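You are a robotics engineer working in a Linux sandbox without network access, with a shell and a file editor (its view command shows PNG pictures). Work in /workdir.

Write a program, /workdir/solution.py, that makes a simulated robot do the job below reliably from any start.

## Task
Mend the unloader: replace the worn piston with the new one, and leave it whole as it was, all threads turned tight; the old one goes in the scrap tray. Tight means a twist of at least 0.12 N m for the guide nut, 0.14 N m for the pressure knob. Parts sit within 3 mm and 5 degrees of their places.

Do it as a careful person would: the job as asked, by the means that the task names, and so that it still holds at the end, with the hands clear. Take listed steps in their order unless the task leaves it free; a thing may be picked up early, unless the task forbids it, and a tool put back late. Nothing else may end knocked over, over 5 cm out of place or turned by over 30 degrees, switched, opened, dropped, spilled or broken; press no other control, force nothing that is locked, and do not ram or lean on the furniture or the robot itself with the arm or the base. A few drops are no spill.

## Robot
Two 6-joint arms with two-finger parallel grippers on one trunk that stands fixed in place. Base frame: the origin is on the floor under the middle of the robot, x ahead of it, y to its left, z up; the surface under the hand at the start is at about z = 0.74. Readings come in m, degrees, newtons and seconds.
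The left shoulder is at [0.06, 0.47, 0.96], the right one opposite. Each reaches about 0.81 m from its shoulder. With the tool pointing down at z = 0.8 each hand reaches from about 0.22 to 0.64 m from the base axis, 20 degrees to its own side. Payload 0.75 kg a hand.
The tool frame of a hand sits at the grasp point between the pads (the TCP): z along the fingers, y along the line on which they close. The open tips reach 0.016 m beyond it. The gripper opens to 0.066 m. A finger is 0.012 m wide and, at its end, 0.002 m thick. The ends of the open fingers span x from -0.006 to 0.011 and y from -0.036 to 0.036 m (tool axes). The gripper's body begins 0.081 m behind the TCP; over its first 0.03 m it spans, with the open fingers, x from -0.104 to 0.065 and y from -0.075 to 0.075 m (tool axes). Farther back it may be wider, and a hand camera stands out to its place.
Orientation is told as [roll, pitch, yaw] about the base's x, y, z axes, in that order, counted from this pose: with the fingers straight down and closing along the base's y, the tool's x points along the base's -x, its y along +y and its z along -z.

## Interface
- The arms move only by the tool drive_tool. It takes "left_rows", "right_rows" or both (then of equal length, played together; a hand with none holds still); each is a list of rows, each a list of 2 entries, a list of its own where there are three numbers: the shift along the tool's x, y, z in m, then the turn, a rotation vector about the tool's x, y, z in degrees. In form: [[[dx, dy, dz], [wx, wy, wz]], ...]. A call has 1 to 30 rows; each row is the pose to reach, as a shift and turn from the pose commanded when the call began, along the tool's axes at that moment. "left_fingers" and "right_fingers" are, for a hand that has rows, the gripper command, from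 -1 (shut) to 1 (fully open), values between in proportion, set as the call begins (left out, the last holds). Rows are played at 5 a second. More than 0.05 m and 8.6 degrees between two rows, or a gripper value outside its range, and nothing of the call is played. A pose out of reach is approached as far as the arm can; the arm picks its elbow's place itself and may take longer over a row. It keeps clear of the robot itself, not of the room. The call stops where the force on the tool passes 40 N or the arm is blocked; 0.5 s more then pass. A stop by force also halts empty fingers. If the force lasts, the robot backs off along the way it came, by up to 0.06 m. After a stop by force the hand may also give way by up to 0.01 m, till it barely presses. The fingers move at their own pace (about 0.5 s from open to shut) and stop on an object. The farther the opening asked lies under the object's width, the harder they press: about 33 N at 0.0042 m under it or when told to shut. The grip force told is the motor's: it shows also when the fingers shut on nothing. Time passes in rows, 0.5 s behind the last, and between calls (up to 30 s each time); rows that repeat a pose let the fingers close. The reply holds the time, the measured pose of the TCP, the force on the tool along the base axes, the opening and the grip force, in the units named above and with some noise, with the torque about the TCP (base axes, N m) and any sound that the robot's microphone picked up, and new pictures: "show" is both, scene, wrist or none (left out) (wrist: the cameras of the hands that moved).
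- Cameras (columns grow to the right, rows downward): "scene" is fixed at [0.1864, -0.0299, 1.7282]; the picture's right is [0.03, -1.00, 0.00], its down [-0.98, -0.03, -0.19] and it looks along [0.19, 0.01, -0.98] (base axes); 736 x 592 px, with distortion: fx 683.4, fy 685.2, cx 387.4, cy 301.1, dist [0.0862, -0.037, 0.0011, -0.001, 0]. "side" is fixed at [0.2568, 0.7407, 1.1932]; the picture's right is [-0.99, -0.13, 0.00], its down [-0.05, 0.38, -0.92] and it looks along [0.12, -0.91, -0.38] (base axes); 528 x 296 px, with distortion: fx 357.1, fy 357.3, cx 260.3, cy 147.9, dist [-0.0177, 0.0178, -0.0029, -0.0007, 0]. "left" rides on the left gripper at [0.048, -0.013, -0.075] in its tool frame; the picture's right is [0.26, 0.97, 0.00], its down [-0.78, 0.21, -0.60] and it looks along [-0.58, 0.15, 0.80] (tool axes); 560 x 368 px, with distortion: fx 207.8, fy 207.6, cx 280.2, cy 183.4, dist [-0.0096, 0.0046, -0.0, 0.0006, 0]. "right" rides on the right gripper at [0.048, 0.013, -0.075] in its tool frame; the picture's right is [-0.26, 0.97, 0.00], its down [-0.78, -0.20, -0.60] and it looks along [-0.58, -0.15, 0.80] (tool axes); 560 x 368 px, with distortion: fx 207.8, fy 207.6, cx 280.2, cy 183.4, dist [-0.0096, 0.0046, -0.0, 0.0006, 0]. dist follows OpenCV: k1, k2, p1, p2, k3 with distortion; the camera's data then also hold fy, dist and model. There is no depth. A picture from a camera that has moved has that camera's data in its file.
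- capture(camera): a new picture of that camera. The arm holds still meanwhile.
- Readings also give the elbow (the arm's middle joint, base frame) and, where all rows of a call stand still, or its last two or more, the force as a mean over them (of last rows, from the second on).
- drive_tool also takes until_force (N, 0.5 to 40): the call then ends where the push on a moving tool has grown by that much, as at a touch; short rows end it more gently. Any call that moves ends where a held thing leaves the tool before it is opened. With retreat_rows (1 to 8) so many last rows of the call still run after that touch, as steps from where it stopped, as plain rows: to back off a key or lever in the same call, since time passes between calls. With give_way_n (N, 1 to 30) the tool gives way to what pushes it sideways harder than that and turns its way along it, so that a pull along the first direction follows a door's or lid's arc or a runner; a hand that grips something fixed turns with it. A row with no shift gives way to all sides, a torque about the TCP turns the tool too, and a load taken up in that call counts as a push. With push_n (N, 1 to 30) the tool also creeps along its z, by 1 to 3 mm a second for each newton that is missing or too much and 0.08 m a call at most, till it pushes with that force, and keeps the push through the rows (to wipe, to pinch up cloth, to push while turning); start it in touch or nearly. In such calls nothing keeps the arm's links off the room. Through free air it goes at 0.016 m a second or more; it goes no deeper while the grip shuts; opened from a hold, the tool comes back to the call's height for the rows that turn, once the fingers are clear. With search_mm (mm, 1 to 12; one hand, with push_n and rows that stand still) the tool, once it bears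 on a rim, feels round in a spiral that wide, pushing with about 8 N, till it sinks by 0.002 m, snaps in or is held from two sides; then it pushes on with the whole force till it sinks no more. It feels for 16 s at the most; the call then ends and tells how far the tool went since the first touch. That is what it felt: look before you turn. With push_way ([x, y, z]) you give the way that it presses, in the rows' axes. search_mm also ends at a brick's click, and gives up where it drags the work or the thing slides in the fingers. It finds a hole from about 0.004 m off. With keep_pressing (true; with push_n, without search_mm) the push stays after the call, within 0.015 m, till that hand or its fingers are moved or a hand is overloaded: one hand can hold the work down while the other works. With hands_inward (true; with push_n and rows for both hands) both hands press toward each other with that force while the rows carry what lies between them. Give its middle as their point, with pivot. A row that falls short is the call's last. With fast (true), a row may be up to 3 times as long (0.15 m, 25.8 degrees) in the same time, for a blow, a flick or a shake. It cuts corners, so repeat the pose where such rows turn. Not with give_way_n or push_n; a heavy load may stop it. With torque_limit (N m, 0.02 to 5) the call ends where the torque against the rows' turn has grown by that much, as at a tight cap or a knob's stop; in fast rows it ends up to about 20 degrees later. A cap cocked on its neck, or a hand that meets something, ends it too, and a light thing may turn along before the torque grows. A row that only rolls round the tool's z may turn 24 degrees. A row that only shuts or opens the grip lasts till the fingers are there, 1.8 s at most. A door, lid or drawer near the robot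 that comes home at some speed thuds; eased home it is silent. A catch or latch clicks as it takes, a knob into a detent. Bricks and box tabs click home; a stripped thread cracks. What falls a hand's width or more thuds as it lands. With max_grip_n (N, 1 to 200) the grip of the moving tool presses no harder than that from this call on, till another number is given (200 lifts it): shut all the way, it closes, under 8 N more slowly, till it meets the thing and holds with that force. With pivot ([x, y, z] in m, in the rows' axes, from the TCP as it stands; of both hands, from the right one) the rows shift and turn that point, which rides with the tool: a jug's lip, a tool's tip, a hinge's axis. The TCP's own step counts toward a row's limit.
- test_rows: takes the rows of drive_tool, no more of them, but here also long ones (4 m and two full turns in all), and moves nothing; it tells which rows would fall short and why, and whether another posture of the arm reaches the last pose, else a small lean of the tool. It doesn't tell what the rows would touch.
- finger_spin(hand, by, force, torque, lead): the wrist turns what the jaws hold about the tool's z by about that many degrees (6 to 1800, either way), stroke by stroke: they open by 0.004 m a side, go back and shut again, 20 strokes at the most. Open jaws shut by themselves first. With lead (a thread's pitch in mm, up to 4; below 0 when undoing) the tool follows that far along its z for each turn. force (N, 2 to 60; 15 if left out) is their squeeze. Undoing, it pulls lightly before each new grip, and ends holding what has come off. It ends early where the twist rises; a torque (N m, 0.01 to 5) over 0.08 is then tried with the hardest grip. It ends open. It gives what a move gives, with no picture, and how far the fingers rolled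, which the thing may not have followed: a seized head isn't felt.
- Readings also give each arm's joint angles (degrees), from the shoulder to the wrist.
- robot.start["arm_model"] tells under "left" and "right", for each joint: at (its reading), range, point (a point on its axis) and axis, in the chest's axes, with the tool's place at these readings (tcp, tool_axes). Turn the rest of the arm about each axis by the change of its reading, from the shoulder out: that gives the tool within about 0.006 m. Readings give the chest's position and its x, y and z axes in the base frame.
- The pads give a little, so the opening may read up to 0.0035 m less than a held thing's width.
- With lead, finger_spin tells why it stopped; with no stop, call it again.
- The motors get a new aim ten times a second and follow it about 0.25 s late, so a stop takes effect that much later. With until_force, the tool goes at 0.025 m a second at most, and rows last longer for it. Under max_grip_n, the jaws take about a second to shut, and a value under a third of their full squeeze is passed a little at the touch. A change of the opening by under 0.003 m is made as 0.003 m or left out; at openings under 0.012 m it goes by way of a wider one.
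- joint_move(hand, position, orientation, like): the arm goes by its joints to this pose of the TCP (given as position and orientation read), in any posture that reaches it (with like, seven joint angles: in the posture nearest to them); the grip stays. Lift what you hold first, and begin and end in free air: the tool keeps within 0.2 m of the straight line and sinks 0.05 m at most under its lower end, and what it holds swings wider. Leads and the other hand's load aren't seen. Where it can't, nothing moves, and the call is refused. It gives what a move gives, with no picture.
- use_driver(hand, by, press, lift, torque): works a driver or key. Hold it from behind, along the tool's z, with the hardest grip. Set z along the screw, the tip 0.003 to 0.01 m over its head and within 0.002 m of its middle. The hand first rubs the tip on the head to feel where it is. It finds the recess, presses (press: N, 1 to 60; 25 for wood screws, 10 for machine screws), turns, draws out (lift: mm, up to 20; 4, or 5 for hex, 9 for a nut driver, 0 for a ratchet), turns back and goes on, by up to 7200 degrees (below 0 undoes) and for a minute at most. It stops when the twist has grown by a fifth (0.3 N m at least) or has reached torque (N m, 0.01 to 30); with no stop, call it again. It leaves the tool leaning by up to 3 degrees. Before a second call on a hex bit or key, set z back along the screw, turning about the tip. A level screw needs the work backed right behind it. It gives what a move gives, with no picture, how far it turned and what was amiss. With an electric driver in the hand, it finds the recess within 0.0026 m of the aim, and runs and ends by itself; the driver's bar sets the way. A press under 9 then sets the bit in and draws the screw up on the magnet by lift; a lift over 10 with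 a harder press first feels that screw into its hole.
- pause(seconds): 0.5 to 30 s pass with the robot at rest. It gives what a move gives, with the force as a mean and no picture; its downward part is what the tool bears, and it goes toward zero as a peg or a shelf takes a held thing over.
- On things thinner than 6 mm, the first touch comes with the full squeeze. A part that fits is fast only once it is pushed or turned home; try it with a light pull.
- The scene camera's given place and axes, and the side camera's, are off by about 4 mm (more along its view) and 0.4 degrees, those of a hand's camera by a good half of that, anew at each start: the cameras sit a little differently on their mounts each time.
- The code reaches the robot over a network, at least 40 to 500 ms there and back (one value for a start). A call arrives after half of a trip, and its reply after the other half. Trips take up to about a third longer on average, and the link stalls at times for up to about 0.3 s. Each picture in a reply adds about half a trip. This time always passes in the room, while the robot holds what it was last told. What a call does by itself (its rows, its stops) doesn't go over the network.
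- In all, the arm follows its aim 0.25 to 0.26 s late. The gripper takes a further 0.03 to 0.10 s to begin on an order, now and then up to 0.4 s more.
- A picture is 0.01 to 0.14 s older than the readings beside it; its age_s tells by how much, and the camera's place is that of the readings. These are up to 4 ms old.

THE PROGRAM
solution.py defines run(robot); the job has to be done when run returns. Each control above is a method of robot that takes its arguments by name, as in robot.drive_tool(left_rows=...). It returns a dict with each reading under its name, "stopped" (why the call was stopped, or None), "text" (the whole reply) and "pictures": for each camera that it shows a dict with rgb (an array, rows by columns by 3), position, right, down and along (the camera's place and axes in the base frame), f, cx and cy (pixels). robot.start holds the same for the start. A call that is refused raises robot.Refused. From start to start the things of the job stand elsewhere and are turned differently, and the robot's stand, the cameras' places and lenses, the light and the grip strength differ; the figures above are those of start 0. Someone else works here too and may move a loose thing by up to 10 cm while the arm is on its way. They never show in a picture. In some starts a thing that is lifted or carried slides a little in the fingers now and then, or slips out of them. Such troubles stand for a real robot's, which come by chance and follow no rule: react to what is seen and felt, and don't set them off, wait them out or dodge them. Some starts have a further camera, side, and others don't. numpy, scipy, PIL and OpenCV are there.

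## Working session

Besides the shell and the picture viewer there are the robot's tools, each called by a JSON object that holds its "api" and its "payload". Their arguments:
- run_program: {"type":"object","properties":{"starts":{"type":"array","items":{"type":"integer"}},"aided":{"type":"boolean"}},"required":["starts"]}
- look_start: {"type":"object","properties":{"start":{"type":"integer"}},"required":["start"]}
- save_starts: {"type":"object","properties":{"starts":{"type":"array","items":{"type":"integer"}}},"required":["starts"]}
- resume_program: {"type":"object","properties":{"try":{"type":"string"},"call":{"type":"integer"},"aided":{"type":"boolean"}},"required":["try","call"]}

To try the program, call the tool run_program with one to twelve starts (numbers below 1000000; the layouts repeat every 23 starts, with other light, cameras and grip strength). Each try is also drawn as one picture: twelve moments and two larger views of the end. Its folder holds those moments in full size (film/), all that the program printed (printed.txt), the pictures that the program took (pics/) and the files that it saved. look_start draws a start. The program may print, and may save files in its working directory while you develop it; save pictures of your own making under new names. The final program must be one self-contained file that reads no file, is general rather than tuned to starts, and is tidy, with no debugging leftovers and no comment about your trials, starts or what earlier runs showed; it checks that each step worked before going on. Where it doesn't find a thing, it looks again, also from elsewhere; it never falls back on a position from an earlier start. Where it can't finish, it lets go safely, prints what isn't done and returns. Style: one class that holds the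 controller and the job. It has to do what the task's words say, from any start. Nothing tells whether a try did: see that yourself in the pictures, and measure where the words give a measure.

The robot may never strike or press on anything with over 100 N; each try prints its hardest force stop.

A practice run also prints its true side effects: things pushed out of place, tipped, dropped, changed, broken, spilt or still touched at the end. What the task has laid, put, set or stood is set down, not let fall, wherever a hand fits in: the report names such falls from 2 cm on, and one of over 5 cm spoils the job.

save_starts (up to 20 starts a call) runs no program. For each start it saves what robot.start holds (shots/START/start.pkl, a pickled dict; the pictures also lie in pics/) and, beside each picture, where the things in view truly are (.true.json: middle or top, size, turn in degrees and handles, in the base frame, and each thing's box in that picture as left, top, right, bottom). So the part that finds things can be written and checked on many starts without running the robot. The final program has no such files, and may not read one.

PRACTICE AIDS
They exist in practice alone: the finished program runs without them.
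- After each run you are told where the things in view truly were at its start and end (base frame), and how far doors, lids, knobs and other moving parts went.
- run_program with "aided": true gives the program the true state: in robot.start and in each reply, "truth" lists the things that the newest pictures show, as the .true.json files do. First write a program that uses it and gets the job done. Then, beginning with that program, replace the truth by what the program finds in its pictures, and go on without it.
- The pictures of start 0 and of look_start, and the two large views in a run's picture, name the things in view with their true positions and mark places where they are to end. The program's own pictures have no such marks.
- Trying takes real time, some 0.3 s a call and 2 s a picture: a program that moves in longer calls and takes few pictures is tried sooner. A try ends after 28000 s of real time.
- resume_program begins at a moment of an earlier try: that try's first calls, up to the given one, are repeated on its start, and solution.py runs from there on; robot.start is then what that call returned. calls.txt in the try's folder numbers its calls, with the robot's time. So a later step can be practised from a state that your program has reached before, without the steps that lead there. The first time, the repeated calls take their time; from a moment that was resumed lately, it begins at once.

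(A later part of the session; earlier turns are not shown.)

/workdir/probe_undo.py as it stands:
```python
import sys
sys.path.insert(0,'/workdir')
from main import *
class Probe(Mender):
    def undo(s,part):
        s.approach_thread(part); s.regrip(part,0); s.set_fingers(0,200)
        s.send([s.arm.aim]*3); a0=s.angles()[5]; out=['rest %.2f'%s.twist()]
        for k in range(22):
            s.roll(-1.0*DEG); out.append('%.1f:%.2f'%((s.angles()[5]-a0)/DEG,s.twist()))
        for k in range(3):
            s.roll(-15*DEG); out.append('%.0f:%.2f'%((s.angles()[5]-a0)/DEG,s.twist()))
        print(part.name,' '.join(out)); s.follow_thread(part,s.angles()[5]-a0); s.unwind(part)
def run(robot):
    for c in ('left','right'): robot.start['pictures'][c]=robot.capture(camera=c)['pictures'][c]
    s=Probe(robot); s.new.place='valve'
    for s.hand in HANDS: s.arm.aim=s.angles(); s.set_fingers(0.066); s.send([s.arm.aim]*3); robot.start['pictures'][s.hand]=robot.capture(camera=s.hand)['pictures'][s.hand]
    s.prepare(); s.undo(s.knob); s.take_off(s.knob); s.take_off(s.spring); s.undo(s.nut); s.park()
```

View /workdir/v/a.jpg

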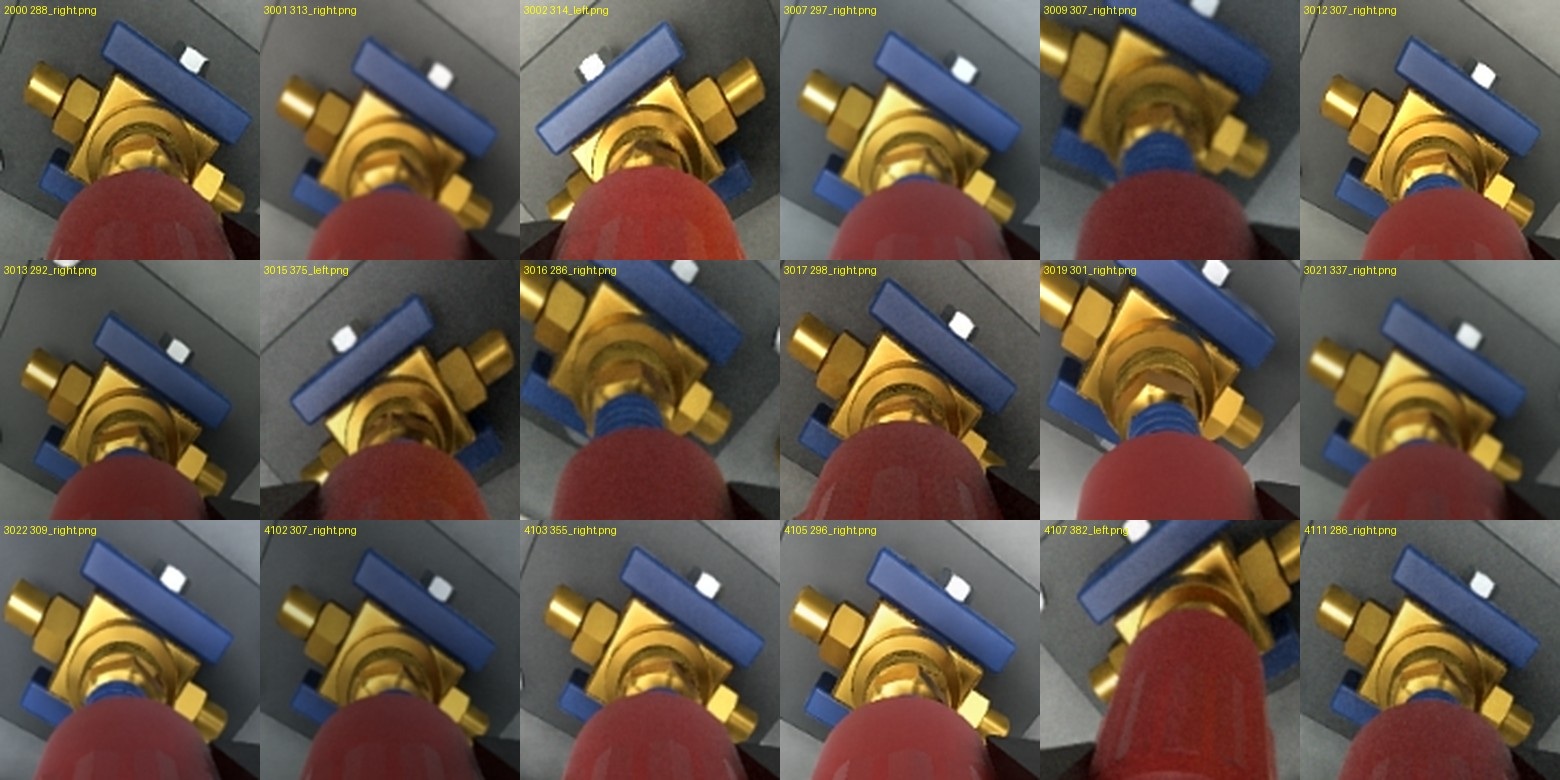

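```bash
cd /workdir && cp probe_undo.py solution.py
```

```text
(no output)
```

{"api": "resume_program", "payload": {"try": "069_start4103", "call": 366, "aided": true}}

```text
start 4103: the program ran to its end; ended at 921 s after 152 calls; force stops 0; side effects: none; picture: runs/070_start4103/film.png
truly, at the start (base frame, m): new piston middle [0.298, -0.027, 0.772], turned 83.0 degrees; pressure knob middle [0.44, -0.07, 0.825], turned -90.0 degrees; scrap tray top [0.365, 0.103, 0.744], turned -87.0 degrees; scrap tray middle [0.365, 0.103, 0.753], turned -87.0 degrees; piston collar middle [0.38, -0.235, 0.747], turned -90.0 degrees; brush strip middle [0.41, -0.412, 0.758], turned 0.0 degrees; leaflet middle [0.635, -0.19, 0.873], turned -84.0 degrees; brush strip middle [0.41, -0.462, 0.758], turned 0.0 degrees; brush strip middle [0.41, -0.512, 0.758], turned 0.0 degrees; brush strip middle [0.41, -0.562, 0.758], turned 0.0 degrees
truly, at the end (base frame, m): 
pressure knob rest -0.02 -0.0:-0.13 -0.3:-0.25 -1.6:-0.28 -2.4:-0.24 -2.9:-0.33 -4.3:-0.23 -5.4:-0.30 -6.7:-0.24 -7.3:-0.32 -8.5:-0.32 -9.2:-0.26 -10.8:-0.19 -11.7:-0.23 -12.6:-0.22 -13.6:-0.25 -14.6:-0.21 -15.7:-0.23 -16.8:-0.22 -18.0:-0.18 -18.9:-0.17 -19.9:-0.15 -21.0:-0.14 -37:-0.03 -52:-0.06 -67:-0.11
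guide nut rest -0.08 -0.0:-0.17 -0.3:-0.26 -1.5:-0.27 -2.3:-0.25 -3.1:-0.31 -4.2:-0.27 -5.3:-0.22 -6.4:-0.23 -7.2:-0.23 -8.7:-0.22 -9.5:-0.26 -10.6:-0.22 -11.9:-0.21 -12.8:-0.18 -14.0:-0.20 -14.9:-0.20 -16.1:-0.12 -17.2:-0.18 -18.1:-0.14 -19.6:-0.13 -20.5:-0.11 -21.5:-0.08 -37:0.00 -52:-0.03 -67:-0.05
```

{"api": "resume_program", "payload": {"try": "069_start4107", "call": 388, "aided": true}}

```text
start 4107: the program ran to its end; ended at 974 s after 178 calls; force stops 0; side effects: none; picture: runs/071_start4107/film.png
truly, at the start (base frame, m): new piston middle [0.462, -0.115, 0.772], turned 54.0 degrees; pressure knob middle [0.44, 0.03, 0.825], turned -90.0 degrees; scrap tray top [0.373, 0.205, 0.744], turned -74.0 degrees; piston collar middle [0.38, -0.135, 0.747], turned -90.0 degrees; brush strip middle [0.41, -0.312, 0.758], turned 0.0 degrees; scrap tray middle [0.373, 0.205, 0.753], turned -74.0 degrees; leaflet middle [0.644, -0.077, 0.873], turned -84.0 degrees; brush strip middle [0.41, -0.362, 0.758], turned 0.0 degrees; brush strip middle [0.41, -0.412, 0.758], turned 0.0 degrees
truly, at the end (base frame, m): new piston middle [0.44, 0.03, 0.812], turned 77.0 degrees; valve spring middle [0.527, 0.181, 0.756], turned -76.0 degrees; guide nut middle [0.44, 0.03, 0.811], turned 96.0 degrees; pressure knob middle [0.315, 0.028, 0.773], turned 85.0 degrees; worn piston middle [0.372, 0.204, 0.776], turned -81.0 degrees; scrap tray top [0.373, 0.205, 0.744], turned -74.0 degrees; brush strip middle [0.41, -0.412, 0.758], turned 0.0 degrees; brush strip middle [0.41, -0.462, 0.758], turned 0.0 degrees; brush strip middle [0.41, -0.362, 0.758], turned 0.0 degrees; brush strip middle [0.41, -0.312, 0.758], turned 0.0 degrees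; scrap tray middle [0.373, 0.205, 0.753], turned -74.0 degrees; piston collar middle [0.38, -0.135, 0.747], turned -90.0 degrees
pressure knob rest -0.02 0.0:-0.16 -0.3:-0.27 -1.1:-0.27 -2.3:-0.31 -3.2:-0.27 -4.4:-0.22 -5.4:-0.27 -6.5:-0.21 -7.7:-0.19 -8.7:-0.18 -9.6:-0.19 -10.9:-0.16 -11.8:-0.17 -12.7:-0.17 -13.8:-0.12 -15.1:-0.13 -16.2:-0.17 -17.0:-0.11 -18.5:-0.08 -19.3:-0.13 -20.1:-0.12 -21.3:-0.11 -37:0.01 -52:-0.08 -66:-0.08
guide nut rest 0.08 -0.7:0.02 -2.1:0.06 -3.0:0.10 -4.0:0.11 -4.9:0.11 -6.0:0.07 -6.3:-0.03 -7.0:-0.10 -7.4:-0.17 -8.2:-0.18 -9.3:-0.22 -10.0:-0.27 -10.8:-0.25 -11.9:-0.27 -13.3:-0.24 -14.0:-0.27 -15.0:-0.24 -16.1:-0.27 -17.0:-0.25 -18.0:-0.25 -19.2:-0.17 -20.4:-0.25 -36:-0.10 -51:-0.09 -66:-0.06
```

```bash
cd /workdir && cp main.py solution.py && cmp solution.py runs/069_start4112/solution.py && echo "final restored" && cat runs/06[2379]_*/printed.txt | sort | uniq -c
```

```text
final restored
      1 The spring has to be taken anew.
     37 The unloader is mended.
      1 Trouble: the fingers came off the guide nut.
      2 Trouble: the guide nut is not where it was.
      2 Trouble: the guide nut slipped out of the fingers.
      2 Trouble: the pressure knob is not where it was.
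      2 Trouble: the spring slipped out of the fingers.
```

View /workdir/runs/070_start4103/film.png

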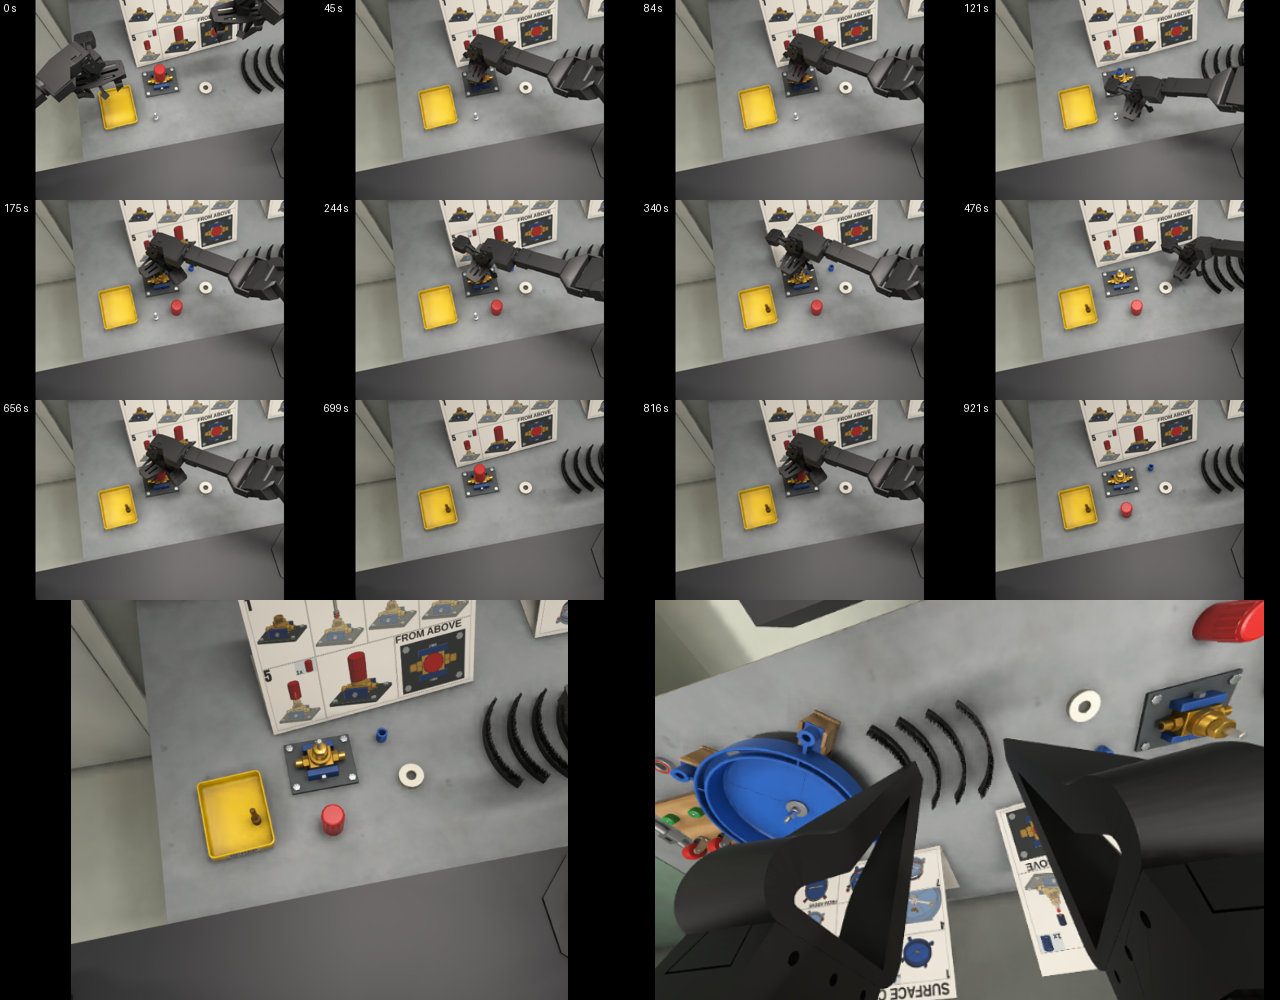

